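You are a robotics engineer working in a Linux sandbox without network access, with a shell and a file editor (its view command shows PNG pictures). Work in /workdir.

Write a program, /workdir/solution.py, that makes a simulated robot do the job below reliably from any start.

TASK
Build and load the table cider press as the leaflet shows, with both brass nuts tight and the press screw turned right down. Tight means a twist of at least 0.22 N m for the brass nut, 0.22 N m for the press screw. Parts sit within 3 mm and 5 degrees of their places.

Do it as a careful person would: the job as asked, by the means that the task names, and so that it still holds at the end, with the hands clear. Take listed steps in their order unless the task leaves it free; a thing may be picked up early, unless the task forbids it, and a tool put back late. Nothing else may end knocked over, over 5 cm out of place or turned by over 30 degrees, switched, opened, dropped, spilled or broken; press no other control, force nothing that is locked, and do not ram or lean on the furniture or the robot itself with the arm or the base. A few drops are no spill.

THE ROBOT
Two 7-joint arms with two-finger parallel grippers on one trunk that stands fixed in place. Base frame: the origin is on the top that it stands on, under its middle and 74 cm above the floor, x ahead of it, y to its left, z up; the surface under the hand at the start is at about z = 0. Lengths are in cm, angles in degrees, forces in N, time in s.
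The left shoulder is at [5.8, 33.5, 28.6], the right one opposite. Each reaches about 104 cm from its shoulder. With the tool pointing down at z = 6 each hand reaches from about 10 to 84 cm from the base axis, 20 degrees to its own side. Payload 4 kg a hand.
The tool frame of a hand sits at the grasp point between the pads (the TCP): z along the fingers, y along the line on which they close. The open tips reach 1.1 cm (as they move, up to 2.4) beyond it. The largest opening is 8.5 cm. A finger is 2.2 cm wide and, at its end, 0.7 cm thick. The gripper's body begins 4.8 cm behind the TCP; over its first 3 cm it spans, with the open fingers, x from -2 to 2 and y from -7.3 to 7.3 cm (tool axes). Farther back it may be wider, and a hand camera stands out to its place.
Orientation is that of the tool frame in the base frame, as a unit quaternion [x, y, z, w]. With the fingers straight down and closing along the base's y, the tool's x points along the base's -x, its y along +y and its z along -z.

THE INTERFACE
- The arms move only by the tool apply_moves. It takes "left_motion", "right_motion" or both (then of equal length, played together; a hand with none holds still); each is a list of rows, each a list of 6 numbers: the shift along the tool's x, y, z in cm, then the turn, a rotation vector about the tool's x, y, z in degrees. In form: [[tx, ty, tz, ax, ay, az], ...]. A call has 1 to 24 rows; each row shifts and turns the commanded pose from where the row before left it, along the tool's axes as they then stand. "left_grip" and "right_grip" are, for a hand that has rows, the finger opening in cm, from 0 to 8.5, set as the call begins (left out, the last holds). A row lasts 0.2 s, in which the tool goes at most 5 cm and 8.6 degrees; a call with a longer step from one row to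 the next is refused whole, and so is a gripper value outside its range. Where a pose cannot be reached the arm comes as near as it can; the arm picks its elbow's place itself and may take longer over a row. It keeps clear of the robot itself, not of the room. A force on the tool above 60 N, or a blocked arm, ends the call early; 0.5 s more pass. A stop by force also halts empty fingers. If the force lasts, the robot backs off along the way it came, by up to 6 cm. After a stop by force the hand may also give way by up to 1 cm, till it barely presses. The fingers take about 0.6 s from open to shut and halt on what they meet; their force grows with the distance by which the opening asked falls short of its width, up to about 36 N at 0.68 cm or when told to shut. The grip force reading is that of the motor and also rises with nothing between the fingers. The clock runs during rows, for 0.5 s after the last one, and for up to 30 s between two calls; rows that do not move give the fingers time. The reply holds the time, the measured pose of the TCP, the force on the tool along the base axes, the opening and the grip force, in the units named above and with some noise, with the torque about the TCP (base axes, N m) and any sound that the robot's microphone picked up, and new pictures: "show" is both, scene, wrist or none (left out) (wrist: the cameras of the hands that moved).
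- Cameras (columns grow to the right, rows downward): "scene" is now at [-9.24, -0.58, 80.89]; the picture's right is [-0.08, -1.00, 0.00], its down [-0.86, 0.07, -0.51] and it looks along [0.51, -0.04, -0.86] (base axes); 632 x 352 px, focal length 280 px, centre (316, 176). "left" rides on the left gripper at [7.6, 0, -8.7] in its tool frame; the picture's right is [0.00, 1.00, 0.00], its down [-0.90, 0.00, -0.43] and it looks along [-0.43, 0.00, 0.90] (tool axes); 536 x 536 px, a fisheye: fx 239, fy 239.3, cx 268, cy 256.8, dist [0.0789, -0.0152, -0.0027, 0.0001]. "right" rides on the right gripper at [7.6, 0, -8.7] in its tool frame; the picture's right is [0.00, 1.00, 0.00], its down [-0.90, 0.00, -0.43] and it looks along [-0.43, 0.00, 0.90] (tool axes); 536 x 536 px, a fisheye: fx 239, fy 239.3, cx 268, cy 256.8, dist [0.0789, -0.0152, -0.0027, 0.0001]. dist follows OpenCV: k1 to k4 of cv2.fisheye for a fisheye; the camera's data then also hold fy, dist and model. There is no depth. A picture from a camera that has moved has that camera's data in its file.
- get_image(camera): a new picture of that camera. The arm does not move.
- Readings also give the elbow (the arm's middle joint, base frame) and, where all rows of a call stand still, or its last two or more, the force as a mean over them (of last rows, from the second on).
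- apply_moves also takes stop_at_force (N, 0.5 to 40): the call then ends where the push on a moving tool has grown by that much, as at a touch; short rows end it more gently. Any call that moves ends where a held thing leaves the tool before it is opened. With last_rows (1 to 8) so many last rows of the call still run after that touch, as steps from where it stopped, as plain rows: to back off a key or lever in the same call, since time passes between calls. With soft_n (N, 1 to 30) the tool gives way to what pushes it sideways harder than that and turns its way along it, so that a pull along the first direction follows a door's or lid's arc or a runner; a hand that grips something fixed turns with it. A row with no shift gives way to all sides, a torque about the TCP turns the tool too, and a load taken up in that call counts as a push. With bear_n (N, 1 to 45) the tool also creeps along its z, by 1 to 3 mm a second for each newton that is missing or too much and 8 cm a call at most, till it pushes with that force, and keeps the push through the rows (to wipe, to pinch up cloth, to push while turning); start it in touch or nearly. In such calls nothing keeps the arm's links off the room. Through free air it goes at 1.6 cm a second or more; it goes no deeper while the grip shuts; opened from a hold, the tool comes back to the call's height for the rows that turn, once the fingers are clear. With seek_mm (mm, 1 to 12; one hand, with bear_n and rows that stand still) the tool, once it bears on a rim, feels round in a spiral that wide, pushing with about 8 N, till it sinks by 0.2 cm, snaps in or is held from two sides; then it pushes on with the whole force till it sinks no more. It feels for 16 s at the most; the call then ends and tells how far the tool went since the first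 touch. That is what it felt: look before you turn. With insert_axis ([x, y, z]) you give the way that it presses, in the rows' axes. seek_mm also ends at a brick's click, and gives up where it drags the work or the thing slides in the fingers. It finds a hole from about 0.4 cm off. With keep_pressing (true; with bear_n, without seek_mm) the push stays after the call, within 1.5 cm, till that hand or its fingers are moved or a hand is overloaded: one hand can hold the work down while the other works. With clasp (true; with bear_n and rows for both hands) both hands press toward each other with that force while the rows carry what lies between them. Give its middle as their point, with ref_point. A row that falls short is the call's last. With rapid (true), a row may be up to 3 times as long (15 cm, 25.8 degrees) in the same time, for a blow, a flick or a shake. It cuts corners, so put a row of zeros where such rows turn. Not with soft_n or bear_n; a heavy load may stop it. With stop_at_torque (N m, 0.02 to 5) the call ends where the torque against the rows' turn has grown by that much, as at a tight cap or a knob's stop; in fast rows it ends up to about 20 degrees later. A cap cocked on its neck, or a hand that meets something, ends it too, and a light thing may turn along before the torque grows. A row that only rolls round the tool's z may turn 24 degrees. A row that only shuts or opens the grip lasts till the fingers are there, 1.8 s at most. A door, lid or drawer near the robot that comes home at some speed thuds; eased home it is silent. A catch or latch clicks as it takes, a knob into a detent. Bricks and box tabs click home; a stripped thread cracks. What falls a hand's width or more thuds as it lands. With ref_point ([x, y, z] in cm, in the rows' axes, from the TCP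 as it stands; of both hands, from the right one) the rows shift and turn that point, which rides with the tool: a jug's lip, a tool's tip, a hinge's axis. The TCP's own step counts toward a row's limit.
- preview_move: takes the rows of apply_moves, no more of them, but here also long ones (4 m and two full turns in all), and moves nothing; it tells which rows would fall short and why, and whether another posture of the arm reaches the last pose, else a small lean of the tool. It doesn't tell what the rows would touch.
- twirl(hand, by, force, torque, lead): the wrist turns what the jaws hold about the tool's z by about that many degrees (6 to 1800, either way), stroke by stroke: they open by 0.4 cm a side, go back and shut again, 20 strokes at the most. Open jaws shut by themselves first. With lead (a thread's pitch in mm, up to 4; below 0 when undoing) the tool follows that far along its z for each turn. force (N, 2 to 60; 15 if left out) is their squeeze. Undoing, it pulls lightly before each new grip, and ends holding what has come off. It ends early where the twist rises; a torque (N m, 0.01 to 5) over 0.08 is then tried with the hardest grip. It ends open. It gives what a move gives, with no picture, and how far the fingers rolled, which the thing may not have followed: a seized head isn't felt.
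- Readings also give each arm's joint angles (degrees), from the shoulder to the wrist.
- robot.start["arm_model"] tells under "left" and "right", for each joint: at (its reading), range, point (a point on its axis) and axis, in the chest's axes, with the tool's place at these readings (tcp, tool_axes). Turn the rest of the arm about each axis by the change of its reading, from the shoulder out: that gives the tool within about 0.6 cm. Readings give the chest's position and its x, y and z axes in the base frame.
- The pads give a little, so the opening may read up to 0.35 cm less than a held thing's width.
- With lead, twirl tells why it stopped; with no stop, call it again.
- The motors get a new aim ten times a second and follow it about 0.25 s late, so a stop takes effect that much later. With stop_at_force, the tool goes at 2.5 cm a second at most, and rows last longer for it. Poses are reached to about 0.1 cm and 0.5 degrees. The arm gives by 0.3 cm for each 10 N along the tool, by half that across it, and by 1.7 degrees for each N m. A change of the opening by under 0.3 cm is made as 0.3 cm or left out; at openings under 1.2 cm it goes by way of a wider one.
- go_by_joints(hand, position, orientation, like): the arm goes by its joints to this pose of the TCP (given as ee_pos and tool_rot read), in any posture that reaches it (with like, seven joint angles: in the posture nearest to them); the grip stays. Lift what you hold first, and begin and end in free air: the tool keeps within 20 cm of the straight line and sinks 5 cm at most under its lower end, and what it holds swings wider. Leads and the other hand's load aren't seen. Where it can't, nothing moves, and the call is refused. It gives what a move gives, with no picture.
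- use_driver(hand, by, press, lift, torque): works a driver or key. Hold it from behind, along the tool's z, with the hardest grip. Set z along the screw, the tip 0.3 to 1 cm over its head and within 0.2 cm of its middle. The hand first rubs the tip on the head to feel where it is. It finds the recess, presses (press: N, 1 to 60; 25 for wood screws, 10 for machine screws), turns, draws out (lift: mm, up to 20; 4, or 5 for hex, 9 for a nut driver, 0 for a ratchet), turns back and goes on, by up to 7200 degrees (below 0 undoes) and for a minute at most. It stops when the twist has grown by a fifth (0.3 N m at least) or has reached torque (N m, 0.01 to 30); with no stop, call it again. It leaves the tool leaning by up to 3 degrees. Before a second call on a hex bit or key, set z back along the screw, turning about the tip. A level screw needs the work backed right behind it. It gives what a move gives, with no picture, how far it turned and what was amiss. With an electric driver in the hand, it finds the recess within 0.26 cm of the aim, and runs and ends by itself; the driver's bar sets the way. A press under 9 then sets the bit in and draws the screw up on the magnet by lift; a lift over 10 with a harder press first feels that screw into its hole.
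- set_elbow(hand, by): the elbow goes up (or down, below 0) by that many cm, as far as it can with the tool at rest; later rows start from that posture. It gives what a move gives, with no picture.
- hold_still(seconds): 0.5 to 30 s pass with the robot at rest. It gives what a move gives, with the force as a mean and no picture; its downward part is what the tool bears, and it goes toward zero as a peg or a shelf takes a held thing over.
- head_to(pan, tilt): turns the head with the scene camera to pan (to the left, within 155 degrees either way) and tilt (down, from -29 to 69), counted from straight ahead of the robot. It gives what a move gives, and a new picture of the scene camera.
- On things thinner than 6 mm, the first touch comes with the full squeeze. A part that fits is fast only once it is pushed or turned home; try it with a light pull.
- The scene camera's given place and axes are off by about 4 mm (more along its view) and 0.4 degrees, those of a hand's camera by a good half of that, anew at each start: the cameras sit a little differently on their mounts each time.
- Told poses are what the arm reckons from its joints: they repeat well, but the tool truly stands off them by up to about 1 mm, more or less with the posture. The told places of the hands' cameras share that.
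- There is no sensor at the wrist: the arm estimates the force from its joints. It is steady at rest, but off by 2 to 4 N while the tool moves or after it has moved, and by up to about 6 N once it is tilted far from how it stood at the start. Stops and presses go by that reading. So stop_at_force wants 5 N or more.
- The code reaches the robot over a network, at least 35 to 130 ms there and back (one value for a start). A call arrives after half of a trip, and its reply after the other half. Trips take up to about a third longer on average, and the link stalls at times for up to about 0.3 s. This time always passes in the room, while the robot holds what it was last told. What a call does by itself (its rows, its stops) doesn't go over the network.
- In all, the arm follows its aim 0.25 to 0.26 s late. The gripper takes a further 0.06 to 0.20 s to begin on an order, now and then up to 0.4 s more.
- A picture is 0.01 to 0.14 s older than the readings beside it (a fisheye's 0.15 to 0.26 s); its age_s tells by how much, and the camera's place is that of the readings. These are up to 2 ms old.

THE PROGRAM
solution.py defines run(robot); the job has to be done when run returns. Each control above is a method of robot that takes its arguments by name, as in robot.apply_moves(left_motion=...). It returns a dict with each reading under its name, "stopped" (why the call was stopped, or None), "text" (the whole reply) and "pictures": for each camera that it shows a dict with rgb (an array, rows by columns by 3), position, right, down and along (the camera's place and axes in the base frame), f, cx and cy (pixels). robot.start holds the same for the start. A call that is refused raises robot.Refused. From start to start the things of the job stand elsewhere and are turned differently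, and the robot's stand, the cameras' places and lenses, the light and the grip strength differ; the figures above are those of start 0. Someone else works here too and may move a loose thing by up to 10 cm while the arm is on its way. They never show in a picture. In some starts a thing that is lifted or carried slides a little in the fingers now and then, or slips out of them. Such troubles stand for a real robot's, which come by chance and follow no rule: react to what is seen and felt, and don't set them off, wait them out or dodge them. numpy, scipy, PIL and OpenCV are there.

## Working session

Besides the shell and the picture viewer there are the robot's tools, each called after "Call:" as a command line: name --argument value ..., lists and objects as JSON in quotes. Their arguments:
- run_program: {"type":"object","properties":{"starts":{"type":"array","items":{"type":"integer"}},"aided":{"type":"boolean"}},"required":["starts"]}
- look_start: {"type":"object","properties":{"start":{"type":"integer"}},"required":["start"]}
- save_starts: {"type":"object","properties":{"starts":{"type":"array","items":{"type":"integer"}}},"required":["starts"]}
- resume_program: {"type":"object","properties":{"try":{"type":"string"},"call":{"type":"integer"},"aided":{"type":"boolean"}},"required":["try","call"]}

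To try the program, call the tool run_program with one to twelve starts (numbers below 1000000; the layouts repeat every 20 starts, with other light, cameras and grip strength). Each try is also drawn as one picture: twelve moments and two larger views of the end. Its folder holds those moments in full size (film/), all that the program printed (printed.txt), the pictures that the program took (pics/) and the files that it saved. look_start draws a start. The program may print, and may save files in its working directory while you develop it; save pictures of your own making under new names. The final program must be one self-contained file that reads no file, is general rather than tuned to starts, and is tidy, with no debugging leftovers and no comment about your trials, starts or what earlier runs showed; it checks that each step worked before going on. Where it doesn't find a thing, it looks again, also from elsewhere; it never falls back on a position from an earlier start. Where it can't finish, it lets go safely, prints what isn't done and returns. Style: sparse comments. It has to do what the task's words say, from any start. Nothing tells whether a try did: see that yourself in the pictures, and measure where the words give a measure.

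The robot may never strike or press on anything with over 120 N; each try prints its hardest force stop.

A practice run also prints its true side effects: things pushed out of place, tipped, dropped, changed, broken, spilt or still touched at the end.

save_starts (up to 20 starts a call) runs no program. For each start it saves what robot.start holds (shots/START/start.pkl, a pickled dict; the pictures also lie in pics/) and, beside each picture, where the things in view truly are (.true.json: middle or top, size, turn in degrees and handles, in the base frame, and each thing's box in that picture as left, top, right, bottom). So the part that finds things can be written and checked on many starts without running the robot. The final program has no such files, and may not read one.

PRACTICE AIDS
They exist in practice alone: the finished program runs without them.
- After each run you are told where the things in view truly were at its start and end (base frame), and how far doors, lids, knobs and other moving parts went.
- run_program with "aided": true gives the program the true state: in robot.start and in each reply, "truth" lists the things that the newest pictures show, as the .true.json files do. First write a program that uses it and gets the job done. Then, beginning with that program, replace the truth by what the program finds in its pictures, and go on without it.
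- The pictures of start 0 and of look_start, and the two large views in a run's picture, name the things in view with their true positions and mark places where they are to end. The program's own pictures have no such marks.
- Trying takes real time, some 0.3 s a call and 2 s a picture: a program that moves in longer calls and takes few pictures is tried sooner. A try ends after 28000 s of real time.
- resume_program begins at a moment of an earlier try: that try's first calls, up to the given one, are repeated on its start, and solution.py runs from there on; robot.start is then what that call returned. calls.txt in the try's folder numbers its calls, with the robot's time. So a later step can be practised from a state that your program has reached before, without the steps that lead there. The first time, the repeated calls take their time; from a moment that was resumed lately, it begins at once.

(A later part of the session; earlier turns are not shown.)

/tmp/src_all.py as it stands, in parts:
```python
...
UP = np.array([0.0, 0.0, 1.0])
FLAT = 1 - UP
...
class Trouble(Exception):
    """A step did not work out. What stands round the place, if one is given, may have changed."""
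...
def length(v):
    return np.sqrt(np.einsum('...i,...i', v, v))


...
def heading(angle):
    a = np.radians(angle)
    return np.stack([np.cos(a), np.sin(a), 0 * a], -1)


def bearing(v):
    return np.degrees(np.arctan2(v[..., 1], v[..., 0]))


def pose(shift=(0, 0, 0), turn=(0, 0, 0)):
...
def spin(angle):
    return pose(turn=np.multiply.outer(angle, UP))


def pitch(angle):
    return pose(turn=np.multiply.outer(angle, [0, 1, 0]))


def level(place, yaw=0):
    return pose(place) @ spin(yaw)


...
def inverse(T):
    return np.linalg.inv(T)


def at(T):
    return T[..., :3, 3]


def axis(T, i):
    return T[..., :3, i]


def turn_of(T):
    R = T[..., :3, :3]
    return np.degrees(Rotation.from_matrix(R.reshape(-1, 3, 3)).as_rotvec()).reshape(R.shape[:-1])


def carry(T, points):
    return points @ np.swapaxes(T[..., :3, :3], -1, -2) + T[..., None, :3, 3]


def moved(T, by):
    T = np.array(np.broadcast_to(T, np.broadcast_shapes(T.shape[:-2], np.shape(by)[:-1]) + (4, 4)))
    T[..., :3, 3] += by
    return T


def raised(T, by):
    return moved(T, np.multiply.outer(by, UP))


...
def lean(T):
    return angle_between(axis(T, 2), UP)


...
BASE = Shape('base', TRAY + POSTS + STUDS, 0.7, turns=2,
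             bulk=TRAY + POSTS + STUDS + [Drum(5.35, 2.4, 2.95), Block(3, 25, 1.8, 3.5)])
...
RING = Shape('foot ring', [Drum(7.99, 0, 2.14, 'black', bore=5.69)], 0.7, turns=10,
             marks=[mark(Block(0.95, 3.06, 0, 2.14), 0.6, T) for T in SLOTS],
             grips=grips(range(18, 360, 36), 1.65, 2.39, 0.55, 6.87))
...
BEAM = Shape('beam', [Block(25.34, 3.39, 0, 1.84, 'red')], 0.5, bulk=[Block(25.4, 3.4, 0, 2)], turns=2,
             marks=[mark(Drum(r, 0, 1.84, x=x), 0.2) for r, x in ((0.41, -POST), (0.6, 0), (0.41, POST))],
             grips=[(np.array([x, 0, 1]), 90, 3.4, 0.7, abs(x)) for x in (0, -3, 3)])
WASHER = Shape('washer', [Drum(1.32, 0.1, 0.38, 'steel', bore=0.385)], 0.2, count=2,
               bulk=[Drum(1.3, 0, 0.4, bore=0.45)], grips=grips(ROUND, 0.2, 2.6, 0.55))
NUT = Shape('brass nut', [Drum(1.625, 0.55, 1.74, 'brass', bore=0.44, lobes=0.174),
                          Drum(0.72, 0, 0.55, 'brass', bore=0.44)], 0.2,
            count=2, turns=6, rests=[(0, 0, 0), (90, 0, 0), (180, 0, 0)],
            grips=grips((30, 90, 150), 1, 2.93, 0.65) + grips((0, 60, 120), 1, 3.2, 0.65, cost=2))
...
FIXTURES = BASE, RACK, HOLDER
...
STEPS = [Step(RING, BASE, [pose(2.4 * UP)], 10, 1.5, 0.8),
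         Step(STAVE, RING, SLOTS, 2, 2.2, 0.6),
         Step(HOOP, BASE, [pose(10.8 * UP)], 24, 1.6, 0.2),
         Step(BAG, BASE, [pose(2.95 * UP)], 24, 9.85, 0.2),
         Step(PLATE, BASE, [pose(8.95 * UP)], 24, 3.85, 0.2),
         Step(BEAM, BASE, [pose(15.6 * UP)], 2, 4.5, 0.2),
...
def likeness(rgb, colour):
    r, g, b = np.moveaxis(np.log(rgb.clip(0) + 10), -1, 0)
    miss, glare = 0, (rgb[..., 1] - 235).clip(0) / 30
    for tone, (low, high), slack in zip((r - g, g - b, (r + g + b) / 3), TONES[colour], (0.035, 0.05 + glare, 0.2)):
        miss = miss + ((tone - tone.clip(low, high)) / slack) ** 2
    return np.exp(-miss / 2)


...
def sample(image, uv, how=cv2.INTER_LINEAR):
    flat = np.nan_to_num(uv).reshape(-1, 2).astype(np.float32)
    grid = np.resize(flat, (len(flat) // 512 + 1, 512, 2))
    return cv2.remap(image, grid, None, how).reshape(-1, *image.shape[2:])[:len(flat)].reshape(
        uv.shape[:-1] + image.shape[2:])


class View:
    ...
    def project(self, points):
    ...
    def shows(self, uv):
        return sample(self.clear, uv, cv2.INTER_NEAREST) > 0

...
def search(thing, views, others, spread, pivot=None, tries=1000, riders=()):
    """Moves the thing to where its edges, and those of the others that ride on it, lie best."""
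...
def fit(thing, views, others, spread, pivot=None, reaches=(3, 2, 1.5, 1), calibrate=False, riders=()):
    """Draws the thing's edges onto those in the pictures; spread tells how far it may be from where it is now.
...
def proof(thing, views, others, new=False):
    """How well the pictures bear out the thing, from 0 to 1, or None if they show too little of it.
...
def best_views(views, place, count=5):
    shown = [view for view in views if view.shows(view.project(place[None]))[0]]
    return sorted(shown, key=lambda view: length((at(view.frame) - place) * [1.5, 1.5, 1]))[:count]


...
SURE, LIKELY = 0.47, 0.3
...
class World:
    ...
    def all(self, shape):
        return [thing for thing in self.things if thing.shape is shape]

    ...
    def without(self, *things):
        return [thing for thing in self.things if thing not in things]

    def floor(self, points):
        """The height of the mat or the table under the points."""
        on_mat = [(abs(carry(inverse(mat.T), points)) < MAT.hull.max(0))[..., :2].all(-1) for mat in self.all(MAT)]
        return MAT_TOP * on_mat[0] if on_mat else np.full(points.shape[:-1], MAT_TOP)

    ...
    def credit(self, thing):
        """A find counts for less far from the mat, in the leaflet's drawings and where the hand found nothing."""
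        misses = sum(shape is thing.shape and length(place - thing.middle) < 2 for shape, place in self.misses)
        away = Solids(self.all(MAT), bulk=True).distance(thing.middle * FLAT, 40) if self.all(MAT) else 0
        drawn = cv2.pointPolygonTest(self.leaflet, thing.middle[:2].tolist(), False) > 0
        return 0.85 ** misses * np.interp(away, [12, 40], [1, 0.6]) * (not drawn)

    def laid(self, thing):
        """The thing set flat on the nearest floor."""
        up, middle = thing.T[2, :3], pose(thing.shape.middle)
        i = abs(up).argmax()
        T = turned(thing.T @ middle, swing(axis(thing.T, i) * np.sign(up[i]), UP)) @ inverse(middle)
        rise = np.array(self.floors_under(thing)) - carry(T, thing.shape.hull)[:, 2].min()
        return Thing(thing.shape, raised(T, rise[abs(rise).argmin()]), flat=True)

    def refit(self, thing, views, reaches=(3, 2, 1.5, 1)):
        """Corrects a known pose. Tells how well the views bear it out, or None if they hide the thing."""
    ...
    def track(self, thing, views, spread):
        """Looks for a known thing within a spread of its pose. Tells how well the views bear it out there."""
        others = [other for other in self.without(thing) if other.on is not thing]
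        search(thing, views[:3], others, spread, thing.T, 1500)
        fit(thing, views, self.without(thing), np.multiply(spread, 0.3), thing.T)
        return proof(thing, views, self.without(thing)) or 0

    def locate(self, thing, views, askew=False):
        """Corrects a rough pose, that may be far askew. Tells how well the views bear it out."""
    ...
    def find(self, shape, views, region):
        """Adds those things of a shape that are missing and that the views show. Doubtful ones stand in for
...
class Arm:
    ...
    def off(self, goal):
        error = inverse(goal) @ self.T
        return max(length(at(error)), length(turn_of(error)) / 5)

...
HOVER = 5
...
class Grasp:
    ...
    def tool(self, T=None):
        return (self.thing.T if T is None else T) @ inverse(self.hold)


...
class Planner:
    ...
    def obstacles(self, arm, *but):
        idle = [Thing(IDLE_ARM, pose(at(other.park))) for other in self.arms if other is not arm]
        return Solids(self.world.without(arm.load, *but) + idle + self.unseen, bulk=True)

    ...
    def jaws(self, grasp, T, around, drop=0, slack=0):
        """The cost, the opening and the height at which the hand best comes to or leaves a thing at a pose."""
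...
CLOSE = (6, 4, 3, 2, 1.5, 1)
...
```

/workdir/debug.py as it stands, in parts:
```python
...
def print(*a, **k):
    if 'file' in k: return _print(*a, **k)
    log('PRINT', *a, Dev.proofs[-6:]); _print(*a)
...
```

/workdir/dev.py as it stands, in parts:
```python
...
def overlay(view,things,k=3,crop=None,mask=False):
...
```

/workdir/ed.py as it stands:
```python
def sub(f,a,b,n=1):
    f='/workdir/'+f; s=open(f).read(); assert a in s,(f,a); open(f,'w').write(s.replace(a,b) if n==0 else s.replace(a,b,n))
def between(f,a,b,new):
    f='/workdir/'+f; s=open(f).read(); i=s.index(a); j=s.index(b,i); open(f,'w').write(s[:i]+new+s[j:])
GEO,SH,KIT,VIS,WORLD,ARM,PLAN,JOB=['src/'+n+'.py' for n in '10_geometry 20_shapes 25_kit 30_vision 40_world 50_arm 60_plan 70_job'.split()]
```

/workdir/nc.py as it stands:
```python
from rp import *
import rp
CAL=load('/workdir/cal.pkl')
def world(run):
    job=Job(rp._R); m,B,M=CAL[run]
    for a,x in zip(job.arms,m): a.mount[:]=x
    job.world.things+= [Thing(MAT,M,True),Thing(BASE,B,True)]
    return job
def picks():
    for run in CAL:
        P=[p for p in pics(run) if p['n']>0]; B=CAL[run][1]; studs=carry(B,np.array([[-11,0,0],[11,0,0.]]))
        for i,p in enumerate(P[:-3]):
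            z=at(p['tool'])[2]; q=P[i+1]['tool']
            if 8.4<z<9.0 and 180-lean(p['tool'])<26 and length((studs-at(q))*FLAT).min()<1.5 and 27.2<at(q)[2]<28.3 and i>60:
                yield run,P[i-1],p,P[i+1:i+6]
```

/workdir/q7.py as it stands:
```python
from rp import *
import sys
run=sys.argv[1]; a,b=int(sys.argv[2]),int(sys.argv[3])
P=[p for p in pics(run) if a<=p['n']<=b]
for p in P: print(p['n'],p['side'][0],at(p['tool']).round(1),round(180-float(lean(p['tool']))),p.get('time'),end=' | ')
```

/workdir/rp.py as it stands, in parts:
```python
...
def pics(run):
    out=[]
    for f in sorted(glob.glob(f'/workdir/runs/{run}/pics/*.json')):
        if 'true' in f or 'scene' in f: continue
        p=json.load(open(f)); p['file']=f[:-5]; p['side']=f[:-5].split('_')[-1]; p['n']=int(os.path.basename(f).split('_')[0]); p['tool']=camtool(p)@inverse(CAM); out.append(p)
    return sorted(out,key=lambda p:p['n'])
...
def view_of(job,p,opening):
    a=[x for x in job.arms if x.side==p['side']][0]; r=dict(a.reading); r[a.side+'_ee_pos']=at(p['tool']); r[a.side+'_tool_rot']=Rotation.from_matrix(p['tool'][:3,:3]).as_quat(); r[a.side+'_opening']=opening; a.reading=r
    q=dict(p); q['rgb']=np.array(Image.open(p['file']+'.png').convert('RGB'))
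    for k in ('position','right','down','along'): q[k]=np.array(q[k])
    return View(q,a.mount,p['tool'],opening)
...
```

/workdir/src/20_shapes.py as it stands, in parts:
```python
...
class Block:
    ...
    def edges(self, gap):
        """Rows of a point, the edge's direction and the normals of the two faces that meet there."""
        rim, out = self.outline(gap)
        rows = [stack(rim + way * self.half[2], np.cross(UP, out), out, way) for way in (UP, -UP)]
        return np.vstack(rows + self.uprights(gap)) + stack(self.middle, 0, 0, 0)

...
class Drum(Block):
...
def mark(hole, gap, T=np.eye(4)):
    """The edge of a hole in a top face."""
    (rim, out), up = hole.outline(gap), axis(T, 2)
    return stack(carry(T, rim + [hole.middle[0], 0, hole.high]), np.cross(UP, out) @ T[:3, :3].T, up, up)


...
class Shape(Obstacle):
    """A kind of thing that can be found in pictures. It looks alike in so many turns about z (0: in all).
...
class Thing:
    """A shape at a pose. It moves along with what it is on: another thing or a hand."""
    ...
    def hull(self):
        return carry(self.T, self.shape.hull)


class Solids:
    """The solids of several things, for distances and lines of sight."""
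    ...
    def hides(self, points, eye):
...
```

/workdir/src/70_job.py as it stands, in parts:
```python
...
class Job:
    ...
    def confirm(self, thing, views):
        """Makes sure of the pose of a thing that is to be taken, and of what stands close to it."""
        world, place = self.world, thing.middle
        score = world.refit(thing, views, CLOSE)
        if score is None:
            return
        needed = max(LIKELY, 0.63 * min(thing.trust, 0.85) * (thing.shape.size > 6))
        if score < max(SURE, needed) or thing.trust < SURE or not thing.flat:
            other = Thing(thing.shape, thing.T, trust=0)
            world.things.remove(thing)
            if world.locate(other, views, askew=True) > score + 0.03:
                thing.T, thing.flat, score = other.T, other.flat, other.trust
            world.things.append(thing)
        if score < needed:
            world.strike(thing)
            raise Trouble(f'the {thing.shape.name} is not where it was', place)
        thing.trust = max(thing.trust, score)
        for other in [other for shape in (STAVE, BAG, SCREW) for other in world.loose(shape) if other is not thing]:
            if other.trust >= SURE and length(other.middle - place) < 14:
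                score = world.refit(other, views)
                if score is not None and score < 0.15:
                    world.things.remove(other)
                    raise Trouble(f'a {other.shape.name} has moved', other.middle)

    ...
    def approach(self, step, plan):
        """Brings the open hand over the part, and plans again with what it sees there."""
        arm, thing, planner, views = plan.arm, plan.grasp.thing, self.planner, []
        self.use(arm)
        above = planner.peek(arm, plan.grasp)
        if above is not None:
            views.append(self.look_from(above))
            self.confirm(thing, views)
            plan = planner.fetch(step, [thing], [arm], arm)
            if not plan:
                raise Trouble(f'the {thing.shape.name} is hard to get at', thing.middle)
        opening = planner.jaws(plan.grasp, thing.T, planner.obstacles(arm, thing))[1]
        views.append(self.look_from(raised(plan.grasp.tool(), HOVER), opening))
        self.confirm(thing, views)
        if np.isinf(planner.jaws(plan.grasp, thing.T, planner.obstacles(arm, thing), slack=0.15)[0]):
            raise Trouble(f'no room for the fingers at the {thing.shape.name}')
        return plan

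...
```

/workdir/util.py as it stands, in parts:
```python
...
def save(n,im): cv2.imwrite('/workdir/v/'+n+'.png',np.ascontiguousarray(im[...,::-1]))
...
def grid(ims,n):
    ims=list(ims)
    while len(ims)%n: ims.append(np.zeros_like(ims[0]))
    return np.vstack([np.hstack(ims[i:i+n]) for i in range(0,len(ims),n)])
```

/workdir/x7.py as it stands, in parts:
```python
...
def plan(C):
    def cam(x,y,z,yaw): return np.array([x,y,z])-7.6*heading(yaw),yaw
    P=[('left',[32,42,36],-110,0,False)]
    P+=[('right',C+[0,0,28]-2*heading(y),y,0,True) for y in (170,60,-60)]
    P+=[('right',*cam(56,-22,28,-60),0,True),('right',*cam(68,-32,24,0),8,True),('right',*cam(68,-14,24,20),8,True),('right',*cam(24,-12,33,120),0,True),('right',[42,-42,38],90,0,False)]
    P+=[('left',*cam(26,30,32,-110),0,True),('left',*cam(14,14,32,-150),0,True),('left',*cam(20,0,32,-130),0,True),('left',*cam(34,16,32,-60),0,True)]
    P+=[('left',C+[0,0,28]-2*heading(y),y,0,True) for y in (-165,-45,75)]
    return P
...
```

View /workdir/v/a.png

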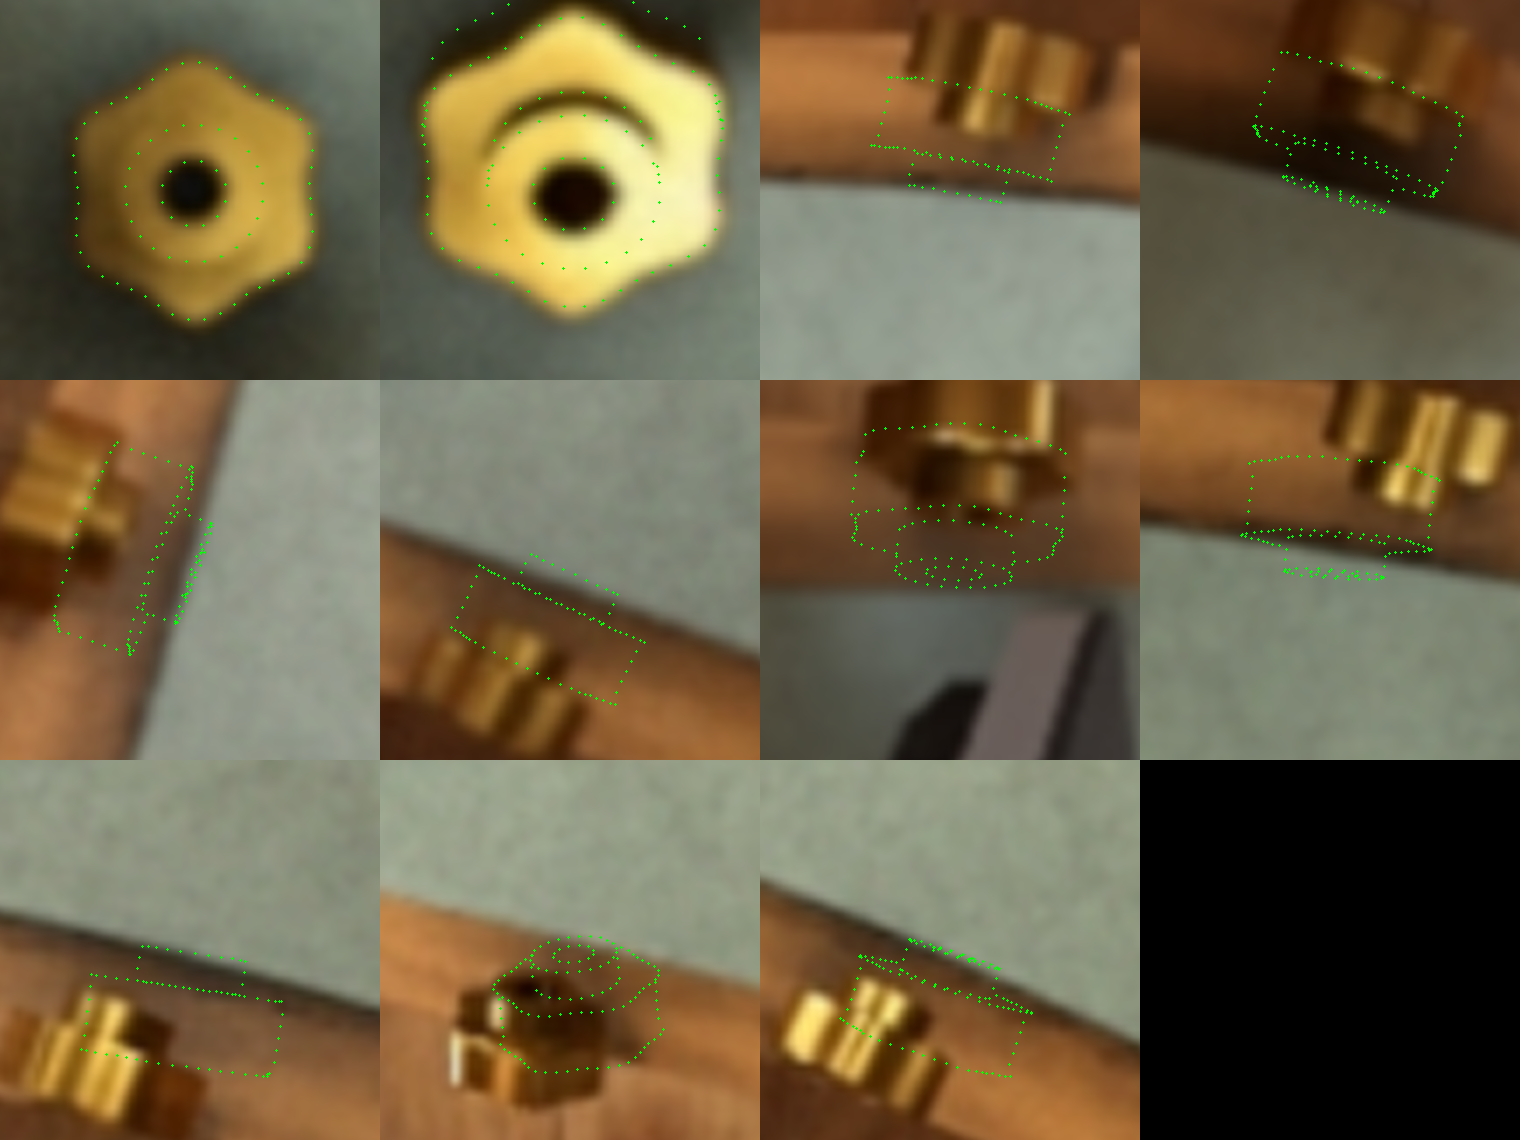

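```bash
cd /workdir && export OMP_NUM_THREADS=1 && cat > n4.py <<'E'
from nc import *
def nut(r,h,top=1.74,b=.42):
    return Shape('brass nut', [Drum(1.625, h, top, 'brass', bore=0.44, lobes=0.174), Drum(r, 0, h, 'brass', bore=b)], 0.2,
            marks=[mark(Drum(b,0,0),.2,pose(turn=(180,0,0)))], count=2, turns=6)
sets=[]
def add(run,L,T,spread):
    job=world(run); P={p['n']:p for p in pics(run)}; V=[view_of(job,P[n],o) for n,o in L]
    t=Thing(nut(.88,.6),T); search(t,V,job.world.things,spread,tries=4000); fit(t,V,job.world.things,[.2,.2,.2,3,3,5],reaches=CLOSE[2:]); print(t.middle,turn_of(t.T),lean(t.T),proof(t,V,job.world.things))
    sets.append((job.world,V,t.T))
add('021_start101',[(508,8.5),(510,4.7)],pose((32.9,30.1,2.94),(180,0,0)),[.3,.3,.1,0,0,30])
R=level((0,0,0),150)@pose(turn=(90,0,0))@pose((0,0,-.87))
add('021_start106',[(545,8.5),(560,8.5),(567,8.5),(570,4.7),(572,8.5),(584,8.5),(615,8.5)],moved(R,(42.1,26.9,1.5)),[.5,.5,.2,30,30,20])
add('020_start86',[(454,8.5),(495,8.5),(499,8.5),(501,8.5)],moved(R,(42.5,26.6,1.5)),[.5,.5,.2,30,30,20])
for h in .55,.62,.7:
 for top in 1.66,1.74,1.82:
  for r in .82,.88:
    o=[]
    for W,V,T in sets:
        t=Thing(nut(r,h,top),T); fit(t,V,W.things,[.1,.1,.1,2,2,3],reaches=CLOSE[2:]); o.append(proof(t,V,W.things))
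    print(h,top,r,np.array(o))
ims=[overlay(v,[Thing(nut(.88,.6),T)],k=7,crop=(carry(T,UP[None])[0],300)) for W,V,T in sets for v in V]
save('a',grid(ims,5))
E
python3 n4.py
```

```text
[32.89 30.08  2.03] [-179.72    6.71   -0.25] 179.7786302352607 0.808739464994644
[42.66 26.42  1.54] [44.99 95.   97.77] 88.13899476341477 0.4108972216607019
[42.56 26.28  1.45] [52.65 99.51 98.1 ] 93.28560978831354 0.471925029135147
0.55 1.66 0.82 [0.76 0.37 0.46]
0.55 1.66 0.88 [0.8  0.39 0.47]
0.55 1.74 0.82 [0.75 0.39 0.47]
0.55 1.74 0.88 [0.81 0.41 0.47]
0.55 1.82 0.82 [0.76 0.38 0.45]
0.55 1.82 0.88 [0.81 0.41 0.47]
0.62 1.66 0.82 [0.75 0.37 0.42]
0.62 1.66 0.88 [0.8  0.38 0.43]
0.62 1.74 0.82 [0.75 0.39 0.47]
0.62 1.74 0.88 [0.8  0.42 0.49]
0.62 1.82 0.82 [0.76 0.39 0.47]
0.62 1.82 0.88 [0.81 0.41 0.49]
0.7 1.66 0.82 [0.73 0.35 0.41]
0.7 1.66 0.88 [0.78 0.36 0.41]
0.7 1.74 0.82 [0.74 0.36 0.44]
0.7 1.74 0.88 [0.8  0.38 0.46]
0.7 1.82 0.82 [0.75 0.38 0.46]
0.7 1.82 0.88 [0.8  0.4  0.48]
```

View /workdir/v/a.png

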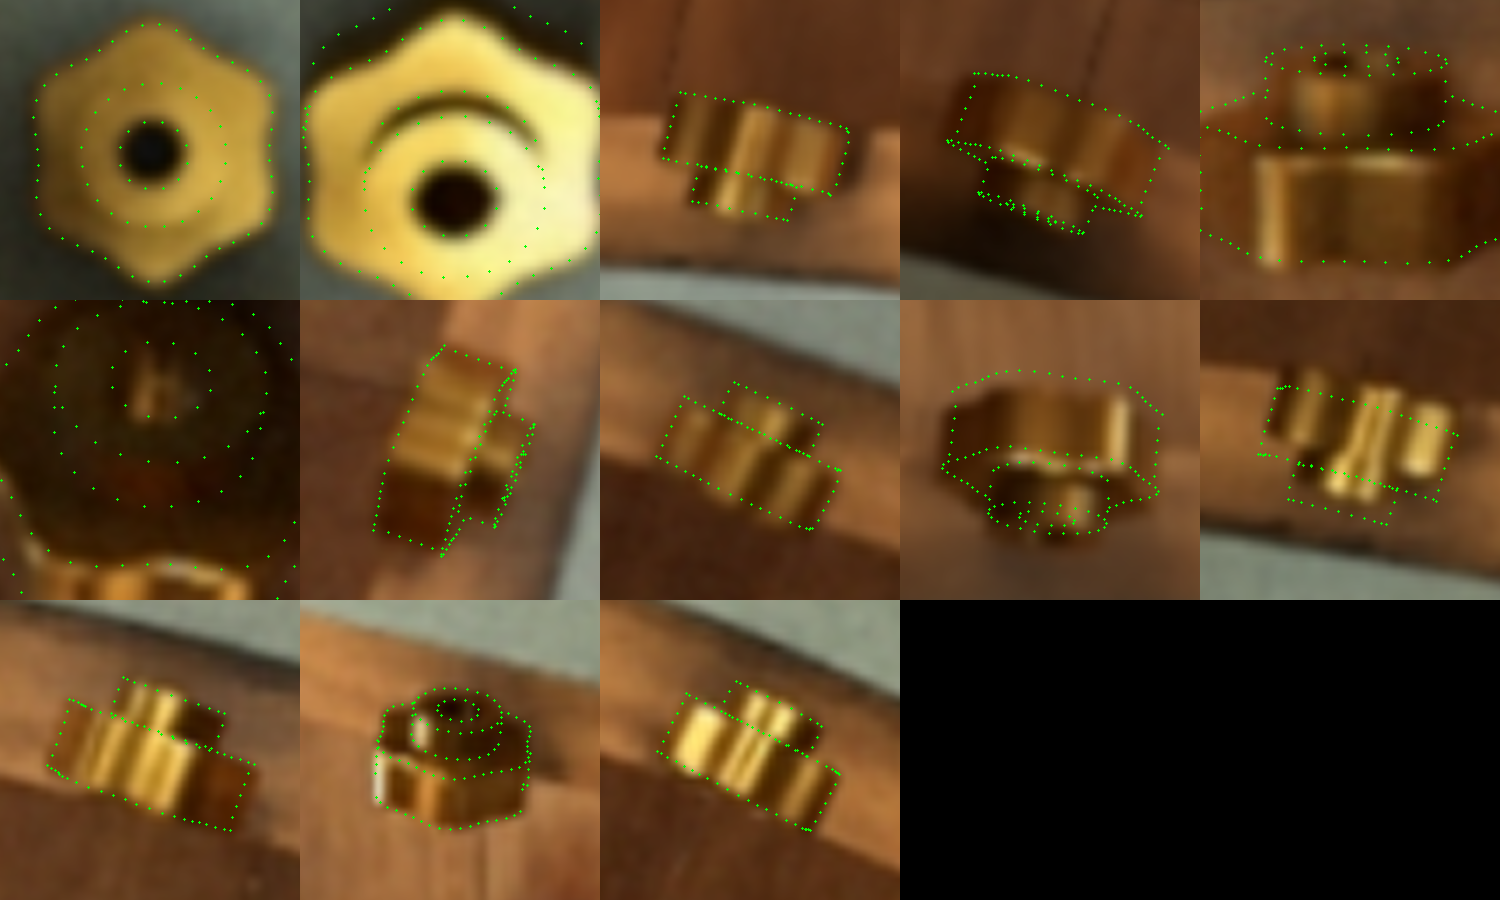

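```bash
cd /workdir && export OMP_NUM_THREADS=1 && python3 - <<'E'
from ed import *
between(KIT,"NUT = Shape(","SCREW = Shape(",'''NUT = Shape('brass nut', [Drum(1.625, 0.6, 1.76, 'brass', bore=0.44, lobes=0.174),
                          Drum(0.88, 0, 0.6, 'brass', bore=0.42)], 0.2,
            count=2, turns=6, rests=[(0, 0, 0), (90, 0, 0), (180, 0, 0)],
            marks=[mark(Drum(0.42, 0, 0), 0.2, pitch(180))],
            grips=grips((30, 90, 150), 1, 2.93, 0.65) + grips((0, 60, 120), 1, 3.2, 0.65, cost=2))
OVERTURN = pose(2.36 * UP, (180, 0, 0))  # leaves a nut's body as it is, with the collar on the other side
''')
between(WORLD,"    def locate(self","    def find(self",'''    def locate(self, thing, views, askew=False):
        """Corrects a rough pose, that may be far askew or overturned. Tells how well the views bear it out."""
        views, new = best_views(views, thing.middle), thing not in self.things
        others = [other for other in self.without(thing) if other.trust >= SURE]
        guesses = [Thing(thing.shape, T, trust=0) for T in [thing.T] + [thing.T @ OVERTURN] * (thing.shape is NUT)]
        if views:
            guesses = [self.settle(guess, views, others, askew, new) for guess in guesses]
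        best = max(guesses, key=lambda guess: guess.trust + 0.03 * (guess is guesses[0]))
        thing.T, thing.flat, thing.trust = best.T, best.flat, best.trust * self.credit(best)
        return thing.trust

    def settle(self, thing, views, others, askew, new):
        """The thing fitted freely or, where that is about as good, flat on the floor."""
        if askew or thing.shape is RING:
            yaw = 180 / thing.shape.turns if thing.shape.turns > 4 else 6
            spread = [0.4, 0.4, 0.4 * askew, 11 * askew, 11 * askew, yaw]
            search(thing, views[:3], others, spread, thing.T @ pose(thing.shape.middle), 1000 if askew else 200)
        fit(thing, views, others, [0.3, 0.3, 0.2, 2, 2, 8], reaches=(4, 3, 2, 1.5, 1))
        flat, sunk = self.laid(thing), max(0, self.floor(thing.hull).min() - thing.hull[:, 2].min())
        thing.trust = (proof(thing, views, others, new) or 0) * np.interp(sunk, [0.3, 0.6], [1, 0.7])
        thing.T = raised(thing.T, sunk)
        if thing.shape in FIXTURES or length(flat.hull - thing.hull).max() < 0.9:
            fit(flat, views, others, [0.3, 0.3, 0, 0, 0, 4])
            flat.trust = proof(flat, views, others, new) or 0
            if thing.shape in FIXTURES or flat.trust > thing.trust - 0.05:
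                return flat
        return thing

''')
E
cat > n2.py <<'E'
from nc import *
def both(W,T,V,show=False):
    out=[]
    for X in (T,W.laid(Thing(NUT,T@OVERTURN)).T):
        t=Thing(NUT,X,True); W.things.append(t); s0=W.refit(t,V,CLOSE); W.things.pop()
        G=[W.settle(Thing(NUT,Y),V,W.things,True,True) for Y in (t.T,t.T@OVERTURN)]
        ok=[axis(g.T,2)@axis(T,2)>0 for g in G]
        out.append(f"refit {s0 or 0:.2f} "+' '.join(f"{'+' if o else '-'}{g.trust:.2f}{'f' if g.flat else ' '}" for o,g in zip(ok,G)))
    return ' | '.join(out)
if __name__=='__main__':
  for run,a,b,after in picks():
    job=world(run); W=job.world; V=[view_of(job,a,8.5),view_of(job,b,4.7)]
    T=level(at(b['tool'])*FLAT+1.2*UP,bearing(axis(b['tool'],0)))
    if (run,b['n'])==('021_start101',510): T=W.laid(Thing(NUT,T@OVERTURN)).T
    t=Thing(NUT,T,True); search(t,V,W.things,[1.5,1.5,0,0,0,30],tries=1500); W.refit(t,V,CLOSE)
    print(run,b['n'],both(W,t.T,V[:1]),' || ',both(W,t.T,V),flush=True)
  R=level((0,0,0),150)@pose(turn=(90,0,0))@pose((0,0,-.87))
  for run,T,sets in ('021_start106',pose((0,0,0),(44.99,95,97.77)),[[(567,8.5),(570,4.7)],[(615,8.5),(617,4.7)],[(545,8.5),(560,8.5)],[(572,8.5),(584,8.5),(582,8.5)]]),('020_start86',pose((0,0,0),(52.65,99.51,98.1)),[[(495,8.5),(499,8.5)],[(501,8.5),(493,8.5)]]):
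    job=world(run); W=job.world; P={p['n']:p for p in pics(run)}
    t=Thing(NUT,T); t.T=moved(T,np.array([42.62,26.36,1.5])-t.middle)
    for L in sets:
        V=[view_of(job,P[n],o) for n,o in L]
        print(run,L[0][0],both(W,t.T,V[:1]),' || ',both(W,t.T,V),flush=True)
E
time python3 n2.py; python3 q7.py 020_start86 512 560
```

```text
020_start71 421 refit 0.88 +0.88f -0.68f | refit 0.68 -0.68f +0.88f  ||  refit 0.83 +0.83f -0.57  | refit 0.42 -0.50  +0.83f
020_start71 441 refit 0.83 +0.83f -0.54f | refit 0.53 -0.59  +0.83f  ||  refit 0.78 +0.76f -0.55  | refit 0.45 -0.55  +0.79f
020_start72 435 refit 0.86 +0.86f -0.66f | refit 0.66 -0.66f +0.85f  ||  refit 0.82 +0.83f -0.56  | refit 0.39 -0.54  +0.82f
020_start72 454 refit 0.90 +0.90f -0.68f | refit 0.68 -0.68f +0.90f  ||  refit 0.83 +0.83f -0.50  | refit 0.40 -0.50  +0.83f
020_start73 442 refit 0.79 +0.78f -0.52f | refit 0.52 -0.52f +0.80f  ||  refit 0.81 +0.80f -0.56  | refit 0.35 -0.50  +0.81f
020_start73 462 refit 0.79 +0.81f -0.62  | refit 0.53 -0.55f +0.81f  ||  refit 0.79 +0.79f -0.53  | refit 0.29 -0.54  +0.82f
020_start74 553 refit 0.82 +0.82f -0.54  | refit 0.68 -0.68f +0.84f  ||  refit 0.81 +0.81f -0.59  | refit 0.42 -0.53  +0.81f
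020_start74 572 refit 0.84 +0.85f -0.68f | refit 0.68 -0.68f +0.84f  ||  refit 0.80 +0.81f -0.61  | refit 0.39 -0.54  +0.81f
020_start75 432 refit 0.94 +0.94f -0.49  | refit 0.68 -0.68f +0.94f  ||  refit 0.80 +0.81f -0.55  | refit 0.40 -0.57  +0.81f
020_start75 452 refit 0.96 +0.96f -0.45  | refit 0.67 -0.67f +0.96f  ||  refit 0.84 +0.84f -0.54  | refit 0.38 -0.51  +0.84f
020_start78 504 refit 0.91 +0.91f -0.48  | refit 0.63 -0.62f +0.91f  ||  refit 0.83 +0.83f -0.54  | refit 0.39 -0.54  +0.84f
020_start78 524 refit 0.90 +0.89f -0.41  | refit 0.67 -0.67f +0.90f  ||  refit 0.81 +0.81f -0.52  | refit 0.34 -0.50  +0.82f
020_start79 507 refit 0.91 +0.92f -0.52  | refit 0.69 -0.68f +0.92f  ||  refit 0.86 +0.86f -0.60  | refit 0.42 -0.54  +0.86f
020_start79 527 refit 0.84 +0.85f -0.61  | refit 0.52 -0.54f +0.85f  ||  refit 0.75 +0.74f -0.53  | refit 0.37 -0.52  +0.74f
020_start80 450 refit 0.88 +0.88f -0.52  | refit 0.69 -0.69f +0.88f  ||  refit 0.85 +0.85f -0.60  | refit 0.40 -0.51  +0.85f
020_start80 489 refit 0.85 +0.85f -0.67f | refit 0.67 -0.67f +0.85f  ||  refit 0.84 +0.84f -0.59  | refit 0.41 -0.48  +0.84f
020_start84 506 refit 0.91 +0.91f -0.46  | refit 0.69 -0.69f +0.91f  ||  refit 0.84 +0.83f -0.56  | refit 0.41 -0.52  +0.84f
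020_start86 426 refit 0.89 +0.89f -0.67f | refit 0.67 -0.67f +0.89f  ||  refit 0.71 +0.72f -0.51  | refit 0.41 -0.41f +0.71f
020_start87 527 refit 0.88 +0.89f -0.69f | refit 0.69 -0.69f +0.89f  ||  refit 0.84 +0.84f -0.61  | refit 0.37 -0.58  +0.84f
020_start87 561 refit 0.92 +0.92f -0.68f | refit 0.68 -0.68f +0.92f  ||  refit 0.80 +0.80f -0.51  | refit 0.36 -0.48  +0.80f
020_start89 491 refit 0.88 +0.88f -0.67f | refit 0.67 -0.67f +0.89f  ||  refit 0.77 +0.77f -0.56  | refit 0.42 -0.48  +0.77f
020_start89 511 refit 0.88 +0.88f -0.47  | refit 0.68 -0.68f +0.88f  ||  refit 0.79 +0.79f -0.57  | refit 0.30 -0.53  +0.79f
021_start100 465 refit 0.87 +0.86f -0.69f | refit 0.69 -0.69f +0.87f  ||  refit 0.86 +0.86f -0.51  | refit 0.35 -0.51  +0.86f
021_start100 486 refit 0.89 +0.89f -0.69f | refit 0.69 -0.69f +0.89f  ||  refit 0.79 +0.79f -0.54  | refit 0.39 -0.56  +0.79f
021_start101 437 refit 0.83 +0.82f -0.67f | refit 0.68 -0.66f +0.81f  ||  refit 0.74 +0.82  -0.59  | refit 0.43 -0.51  +0.74f
021_start101 510 refit 0.81 +0.81f -0.70f | refit 0.70 -0.70f +0.81f  ||  refit 0.81 +0.81f -0.57  | refit 0.43 -0.57  +0.81f
021_start102 606 refit 0.91 +0.92f -0.48  | refit 0.68 -0.68f +0.91f  ||  refit 0.84 +0.83f -0.59  | refit 0.42 -0.59  +0.83f
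021_start102 626 refit 0.91 +0.91f -0.69f | refit 0.69 -0.69f +0.91f  ||  refit 0.86 +0.86f -0.58  | refit 0.32 -0.59  +0.86f
021_start103 456 refit 0.89 +0.90f -0.65f | refit 0.65 -0.65f +0.90f  ||  refit 0.82 +0.81f -0.53  | refit 0.39 -0.48  +0.82f
021_start103 476 refit 0.91 +0.91f -0.46  | refit 0.68 -0.68f +0.91f  ||  refit 0.84 +0.84f -0.50  | refit 0.39 -0.57  +0.84f
021_start104 507 refit 0.87 +0.86f -0.67f | refit 0.67 -0.66f +0.87f  ||  refit 0.83 +0.83f -0.59  | refit 0.38 -0.56  +0.83f
021_start104 528 refit 0.56 +0.60  -0.41  | refit 0.38 -0.43f +0.64   ||  refit 0.30 +0.51f -0.32  | refit 0.32 -0.29f +0.66 
021_start105 472 refit 0.89 +0.91f -0.69f | refit 0.69 -0.69f +0.91f  ||  refit 0.79 +0.79f -0.59  | refit 0.41 -0.59  +0.80f
021_start105 492 refit 0.87 +0.86f -0.60  | refit 0.55 -0.59  +0.86f  ||  refit 0.79 +0.79f -0.57  | refit 0.39 -0.50  +0.79f
021_start106 445 refit 0.89 +0.88f -0.46  | refit 0.67 -0.67f +0.89f  ||  refit 0.82 +0.83f -0.57  | refit 0.39 -0.52  +0.83f
021_start107 495 refit 0.75 +0.73f -0.50  | refit 0.67 -0.67f +0.73f  ||  refit 0.80 +0.80f -0.58  | refit 0.33 -0.57  +0.80f
021_start107 515 refit 0.85 +0.85f -0.67f | refit 0.67 -0.67f +0.85f  ||  refit 0.73 +0.73f -0.49  | refit 0.30 -0.48  +0.73f
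021_start108 433 refit 0.86 +0.85f -0.57  | refit 0.60 -0.61f +0.86f  ||  refit 0.85 +0.86f -0.59  | refit 0.37 -0.51  +0.84f
021_start108 454 refit 0.89 +0.89f -0.69f | refit 0.69 -0.69f +0.89f  ||  refit 0.82 +0.82f -0.54  | refit 0.41 -0.59  +0.83f
021_start109 527 refit 0.88 +0.88f -0.69f | refit 0.70 -0.69f +0.88f  ||  refit 0.81 +0.81f -0.51  | refit 0.42 -0.52  +0.80f
021_start109 546 refit 0.90 +0.90f -0.47  | refit 0.69 -0.69f +0.90f  ||  refit 0.79 +0.79f -0.54  | refit 0.38 -0.51  +0.78f
021_start110 459 refit 0.87 +0.88f -0.44  | refit 0.65 -0.65f +0.88f  ||  refit 0.82 +0.82f -0.60  | refit 0.37 -0.57  +0.82f
021_start110 479 refit 0.72 +0.73f -0.51  | refit 0.60 -0.59f +0.72f  ||  refit 0.79 +0.79f -0.54  | refit 0.37 -0.48  +0.79f
021_start111 450 refit 0.87 +0.86f -0.50  | refit 0.58 -0.59f +0.87f  ||  refit 0.86 +0.86f -0.57  | refit 0.37 -0.55  +0.86f
021_start111 469 refit 0.82 +0.82f -0.55  | refit 0.55 -0.57f +0.85f  ||  refit 0.84 +0.83f -0.55  | refit 0.33 -0.57  +0.84f
021_start106 567 refit 0.38 +0.36f -0.36f | refit 0.37 -0.37f +0.36f  ||  refit 0.42 +0.42f -0.35f | refit 0.35 -0.35f +0.43f
021_start106 615 refit 0.56 +0.57f -0.46f | refit 0.49 -0.48f +0.57f  ||  refit 0.49 +0.53f -0.47f | refit 0.47 -0.47f +0.53f
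021_start106 545 refit 0.47 +0.47  -0.44f | refit 0.40 -0.37  +0.48   ||  refit 0.49 +0.50f -0.37  | refit 0.31 -0.34f +0.50f
021_start106 572 refit 0.51 +0.59  -0.46  | refit 0.35 -0.48  +0.56   ||  refit 0.53 +0.49f -0.41f | refit 0.43 -0.43f +0.49f
020_start86 495 refit 0.52 +0.58f -0.48f | refit 0.50 -0.49f +0.61f  ||  refit 0.63 +0.64f -0.48f | refit 0.48 -0.56  +0.64f
020_start86 501 refit 0.37 +0.45  -0.41  | refit 0.42 -0.27  +0.42   ||  refit 0.54 +0.59f -0.57f | refit 0.58 -0.58f +0.59f
513 l [69.2 -4.2 19.8] 15 None | 517 r [ 45.7 -34.9  21.3] 0 None | 519 r [ 58.5 -22.4  21.4] 0 None | 521 r [ 71.2 -35.   21.2] 0 None | 523 r [ 58.4 -47.8  21.1] 0 None | 525 r [ 80.5 -23.1  19.6] 15 None | 529 l [38.3 22.7 17.5] 45 None | 531 l [43.8 27.3  7.7] 45 None | 534 l [40.3 20.7 15.5] 43 None | 537 l [44.1 26.5  8.5] 43 None | 544 l [ 48.4 -16.9  26.9] 54 None | 547 l [ 48.1 -16.9  24.4] 54 None | 553 l [ 48.  -17.   24.3] 54 None | 
real	1m1.692s
user	1m1.749s
sys	0m0.931s
```

```bash
cd /workdir && export OMP_NUM_THREADS=1 && cat > n5.py <<'E'
from nc import *
COLLAR=Shape('collar',[Drum(0.88,0,0.6,'brass')],0.15)
COLLAR.edges=COLLAR.edges[COLLAR.edges[:,0,2]<.1]
def tint(T,V,W,body):
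    pts=np.vstack([heading(np.arange(24)*15)*.5+z*UP for z in (.15,.3)]); P=carry(T,pts); o=[]
    for v in V:
        uv=v.project(P); ok=v.shows(uv)&~Solids([body]).hides(P,at(v.frame))
        rgb=sample(v.rgb,uv[ok])
        if ok.any(): o.append(likeness(rgb,'brass').mean())
    return np.mean(o) if o else -1
BODY=Shape('b',[Drum(1.625,.6,1.76,'brass',lobes=.174)],.2)
def both(W,T,V):
    out=[]
    for X in (T,W.laid(Thing(NUT,T@OVERTURN)).T):
        t=Thing(NUT,X,True); W.things.append(t); s0=W.refit(t,V,CLOSE); W.things.pop()
        G=[W.settle(Thing(NUT,Y),V,W.things,True,True) for Y in (t.T,t.T@OVERTURN)]
        ok=[axis(g.T,2)@axis(T,2)>0 for g in G]
        out.append(' '.join(f"{'+' if o else '-'}{g.trust:.2f} c{proof(Thing(COLLAR,g.T),V,W.things+[Thing(BODY,g.T)]) or -1:.2f} t{tint(g.T,V,W,Thing(BODY,g.T)):.2f}" for o,g in zip(ok,G)))
    return ' | '.join(out)
for run,T,sets in ('021_start106',pose((0,0,0),(44.99,95,97.77)),[[(567,8.5),(570,4.7)],[(615,8.5),(617,4.7)],[(545,8.5),(560,8.5)],[(572,8.5),(584,8.5),(582,8.5)]]),('020_start86',pose((0,0,0),(52.65,99.51,98.1)),[[(495,8.5),(499,8.5)],[(501,8.5),(493,8.5)],[(529,8.5),(531,4.7)],[(534,8.5),(537,4.7)]]):
    job=world(run); W=job.world; P={p['n']:p for p in pics(run)}
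    t=Thing(NUT,T); t.T=moved(T,np.array([42.62,26.36,1.5])-t.middle)
    for L in sets:
        V=[view_of(job,P[n],o) for n,o in L]
        print(run,L[0][0],both(W,t.T,V[:1]),' || ',both(W,t.T,V),flush=True)
E
time python3 n5.py
```

```text
021_start106 567 +0.36 c0.48 t1.00 -0.36 c0.10 t0.80 | -0.37 c0.07 t0.79 +0.36 c0.48 t1.00  ||  +0.42 c0.47 t1.00 -0.35 c0.03 t0.62 | -0.35 c0.03 t0.62 +0.43 c0.45 t1.00
021_start106 615 +0.57 c0.54 t0.91 -0.46 c0.03 t0.58 | -0.48 c0.02 t0.58 +0.57 c0.53 t0.91  ||  +0.53 c0.47 t0.93 -0.47 c0.02 t0.27 | -0.47 c0.02 t0.27 +0.53 c0.47 t0.93
021_start106 545 +0.47 c0.49 t0.97 -0.44 c0.01 t0.66 | -0.37 c0.00 t0.67 +0.48 c0.46 t0.97  ||  +0.50 c0.48 t0.96 -0.37 c0.01 t0.30 | -0.34 c0.01 t0.58 +0.50 c0.48 t0.96
021_start106 572 +0.59 c0.52 t0.99 -0.46 c0.03 t0.28 | -0.48 c0.05 t0.31 +0.56 c0.46 t0.99  ||  +0.49 c0.44 t0.96 -0.41 c0.09 t0.71 | -0.43 c0.10 t0.72 +0.49 c0.44 t0.96
020_start86 495 +0.58 c0.51 t0.96 -0.48 c0.04 t0.74 | -0.49 c0.04 t0.74 +0.61 c0.51 t0.96  ||  +0.64 c0.52 t0.92 -0.48 c0.08 t0.80 | -0.56 c0.09 t0.73 +0.64 c0.51 t0.92
020_start86 501 +0.45 c0.36 t0.84 -0.41 c0.03 t0.69 | -0.27 c0.04 t0.65 +0.42 c0.30 t0.82  ||  +0.59 c0.53 t0.80 -0.57 c0.18 t0.62 | -0.58 c0.18 t0.62 +0.59 c0.53 t0.80
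020_start86 529 +0.57 c0.62 t0.68 -0.44 c0.12 t0.72 | -0.46 c0.21 t0.88 +0.57 c0.54 t0.68  ||  +0.55 c0.61 t0.68 -0.41 c0.13 t0.84 | -0.40 c0.13 t0.84 +0.54 c0.61 t0.68
020_start86 534 +0.70 c0.29 t0.43 -0.35 c0.21 t0.94 | -0.45 c0.24 t0.95 +0.70 c0.29 t0.43  ||  +0.68 c0.36 t0.37 -0.48 c0.15 t0.94 | -0.48 c0.15 t0.94 +0.68 c0.36 t0.37
real	0m8.554s
user	0m8.466s
sys	0m0.213s
```

```bash
cd /workdir && export OMP_NUM_THREADS=1 && python3 - <<'E'
from ed import *
sub(KIT,"OVERTURN = pose(","COLLAR = Shape('collar', [Drum(0.88, 0, 1.2, 'brass')], 0.15)\nOVERTURN = pose(")
between(WORLD,"    def locate(self","    def settle(self",'''    def locate(self, thing, views, askew=False):
        """Corrects a rough pose, that may be far askew or overturned. Tells how well the views bear it out."""
        views, new = best_views(views, thing.middle), thing not in self.things
        others = [other for other in self.without(thing) if other.trust >= SURE]

        def with_collar(nut):
            found = proof(Thing(COLLAR, nut.T), views, others + [nut])
            return nut.trust + 0.4 * (0.25 if found is None else found)

        best = Thing(thing.shape, thing.T, trust=0)
        if views:
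            best = self.settle(best, views, others, askew, new)
        if thing.shape is NUT and best.trust > 0.2:
            best = max(best, self.settle(Thing(NUT, best.T @ OVERTURN), views, others, askew, new), key=with_collar)
        thing.T, thing.flat, thing.trust = best.T, best.flat, best.trust * self.credit(best)
        return thing.trust

''')
sub(JOB,'''        if score < max(SURE, needed) or thing.trust < SURE or not thing.flat:
            other = Thing(thing.shape, thing.T, trust=0)
            world.things.remove(thing)
            if world.locate(other, views, askew=True) > score + 0.03:
''','''        if score < max(SURE, needed) or thing.trust < SURE or not thing.flat or thing.shape is NUT:
            other = Thing(thing.shape, thing.T, trust=0)
            world.things.remove(thing)
            if world.locate(other, views, askew=True) > score + 0.03 or lean(inverse(thing.T) @ other.T) > 150:
''')
sub(JOB,'''        if np.isinf(planner.jaws(plan.grasp, thing.T, planner.obstacles(arm, thing), slack=0.15)[0]):
''','''        if arm.off(plan.grasp.tool()) > HOVER + 3:
            raise Trouble(f'the {thing.shape.name} lies otherwise than it seemed to')
        if np.isinf(planner.jaws(plan.grasp, thing.T, planner.obstacles(arm, thing), slack=0.15)[0]):
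''')
E
cat > n6.py <<'E'
from nc import *
def press(job):
    W=job.world; B=W.all(BASE)[0]
    W.things+=[Thing(BEAM,pose(15.6*UP),on=B)]+[Thing(WASHER,T,on=B) for T in STEPS[6].places]
    return W,B
def near(B,p): return min(STEPS[7].places,key=lambda T:length((at(B.T@T)-at(p['tool']))*FLAT))
def rep(t,B): return f'{at(inverse(B.T)@t.T)} lean {lean(t.T):.0f} trust {t.trust:.2f}'
for run,sets in ('021_start101',[(528,531),(547,549),(551,554),(572,574),(576,578)]),('021_start103',[(494,497),(512,514),(516,519),(534,536)]):
    job=world(run); W,B=press(job); P={p['n']:p for p in pics(run)}
    for L in sets:
        V=[view_of(job,P[n],4.73) for n in L]; t=Thing(NUT,near(B,P[L[0]]),on=B); W.things.append(t)
        t.trust=W.track(t,V,[.8,.8,1.3,0,0,30]); print(run,L,'track',rep(t,B)); W.things.remove(t)
for run,L,a in ('021_start106',[(643,4.7),(645,8.5),(647,8.5)],0),('021_start101',[(526,4.7)],0),('021_start101',[(526,4.7),(528,4.7)],0),('021_start103',[(472,4.7)],0):
    job=world(run); W,B=press(job); P={p['n']:p for p in pics(run)}; V=[view_of(job,P[n],o) for n,o in L]
    for yaw in 0,20,40:
      for sunk in 0,1.25:
        t=Thing(NUT,raised(B.T@near(B,P[L[0][0]])@spin(yaw),-sunk)); W.locate(t,V,True); print(run,yaw,sunk,rep(t,B))
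E
python3 n6.py
```

```text
021_start101 (528, 531) track [11.07  0.02 18.78] lean 0 trust 0.62
021_start101 (547, 549) track [11.08  0.02 18.02] lean 0 trust 0.59
021_start101 (551, 554) track [-10.9   -0.06  17.4 ] lean 0 trust 0.55
021_start101 (572, 574) track [-10.84  -0.02  17.41] lean 0 trust 0.54
021_start101 (576, 578) track [-10.84   0.    17.42] lean 0 trust 0.55
021_start103 (494, 497) track [-11.17  -0.01  18.77] lean 0 trust 0.68
021_start103 (512, 514) track [-11.19   0.03  18.  ] lean 0 trust 0.71
021_start103 (516, 519) track [10.8  -0.09 18.77] lean 0 trust 0.65
021_start103 (534, 536) track [10.81 -0.07 17.99] lean 0 trust 0.62
021_start106 0 0 [-10.82   0.23  20.51] lean 173 trust 0.35
021_start106 0 1.25 [-10.78  -0.06  17.33] lean 1 trust 0.55
021_start106 20 0 [-10.76   0.02  18.42] lean 2 trust 0.33
021_start106 20 1.25 [-10.78  -0.05  17.33] lean 1 trust 0.55
021_start106 40 0 [-10.65  -0.4   18.62] lean 8 trust 0.20
021_start106 40 1.25 [-10.78  -0.04  17.32] lean 2 trust 0.55
021_start101 0 0 [-10.97  -0.17  20.23] lean 177 trust 0.60
021_start101 0 1.25 [-10.89  -0.04  19.86] lean 178 trust 0.65
021_start101 20 0 [-10.95  -0.11  20.11] lean 176 trust 0.64
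021_start101 20 1.25 [-10.91  -0.08  19.96] lean 178 trust 0.63
021_start101 40 0 [-10.98  -0.19  20.26] lean 178 trust 0.59
021_start101 40 1.25 [-10.9   -0.06  19.91] lean 177 trust 0.66
021_start101 0 0 [-10.97  -0.17  20.23] lean 177 trust 0.60
021_start101 0 1.25 [-10.89  -0.04  19.86] lean 178 trust 0.65
021_start101 20 0 [-10.95  -0.11  20.11] lean 176 trust 0.64
021_start101 20 1.25 [-10.91  -0.08  19.96] lean 178 trust 0.63
021_start101 40 0 [-10.98  -0.19  20.26] lean 178 trust 0.59
021_start101 40 1.25 [-10.9   -0.06  19.91] lean 177 trust 0.66
021_start103 0 0 [10.88 -0.03 18.83] lean 3 trust 0.79
021_start103 0 1.25 [11.44  0.42 17.81] lean 7 trust 0.50
021_start103 20 0 [10.92 -0.02 18.86] lean 5 trust 0.79
021_start103 20 1.25 [11.38  0.3  17.69] lean 9 trust 0.43
021_start103 40 0 [10.88 -0.05 18.8 ] lean 2 trust 0.75
021_start103 40 1.25 [11.36  0.33 17.75] lean 7 trust 0.43
```

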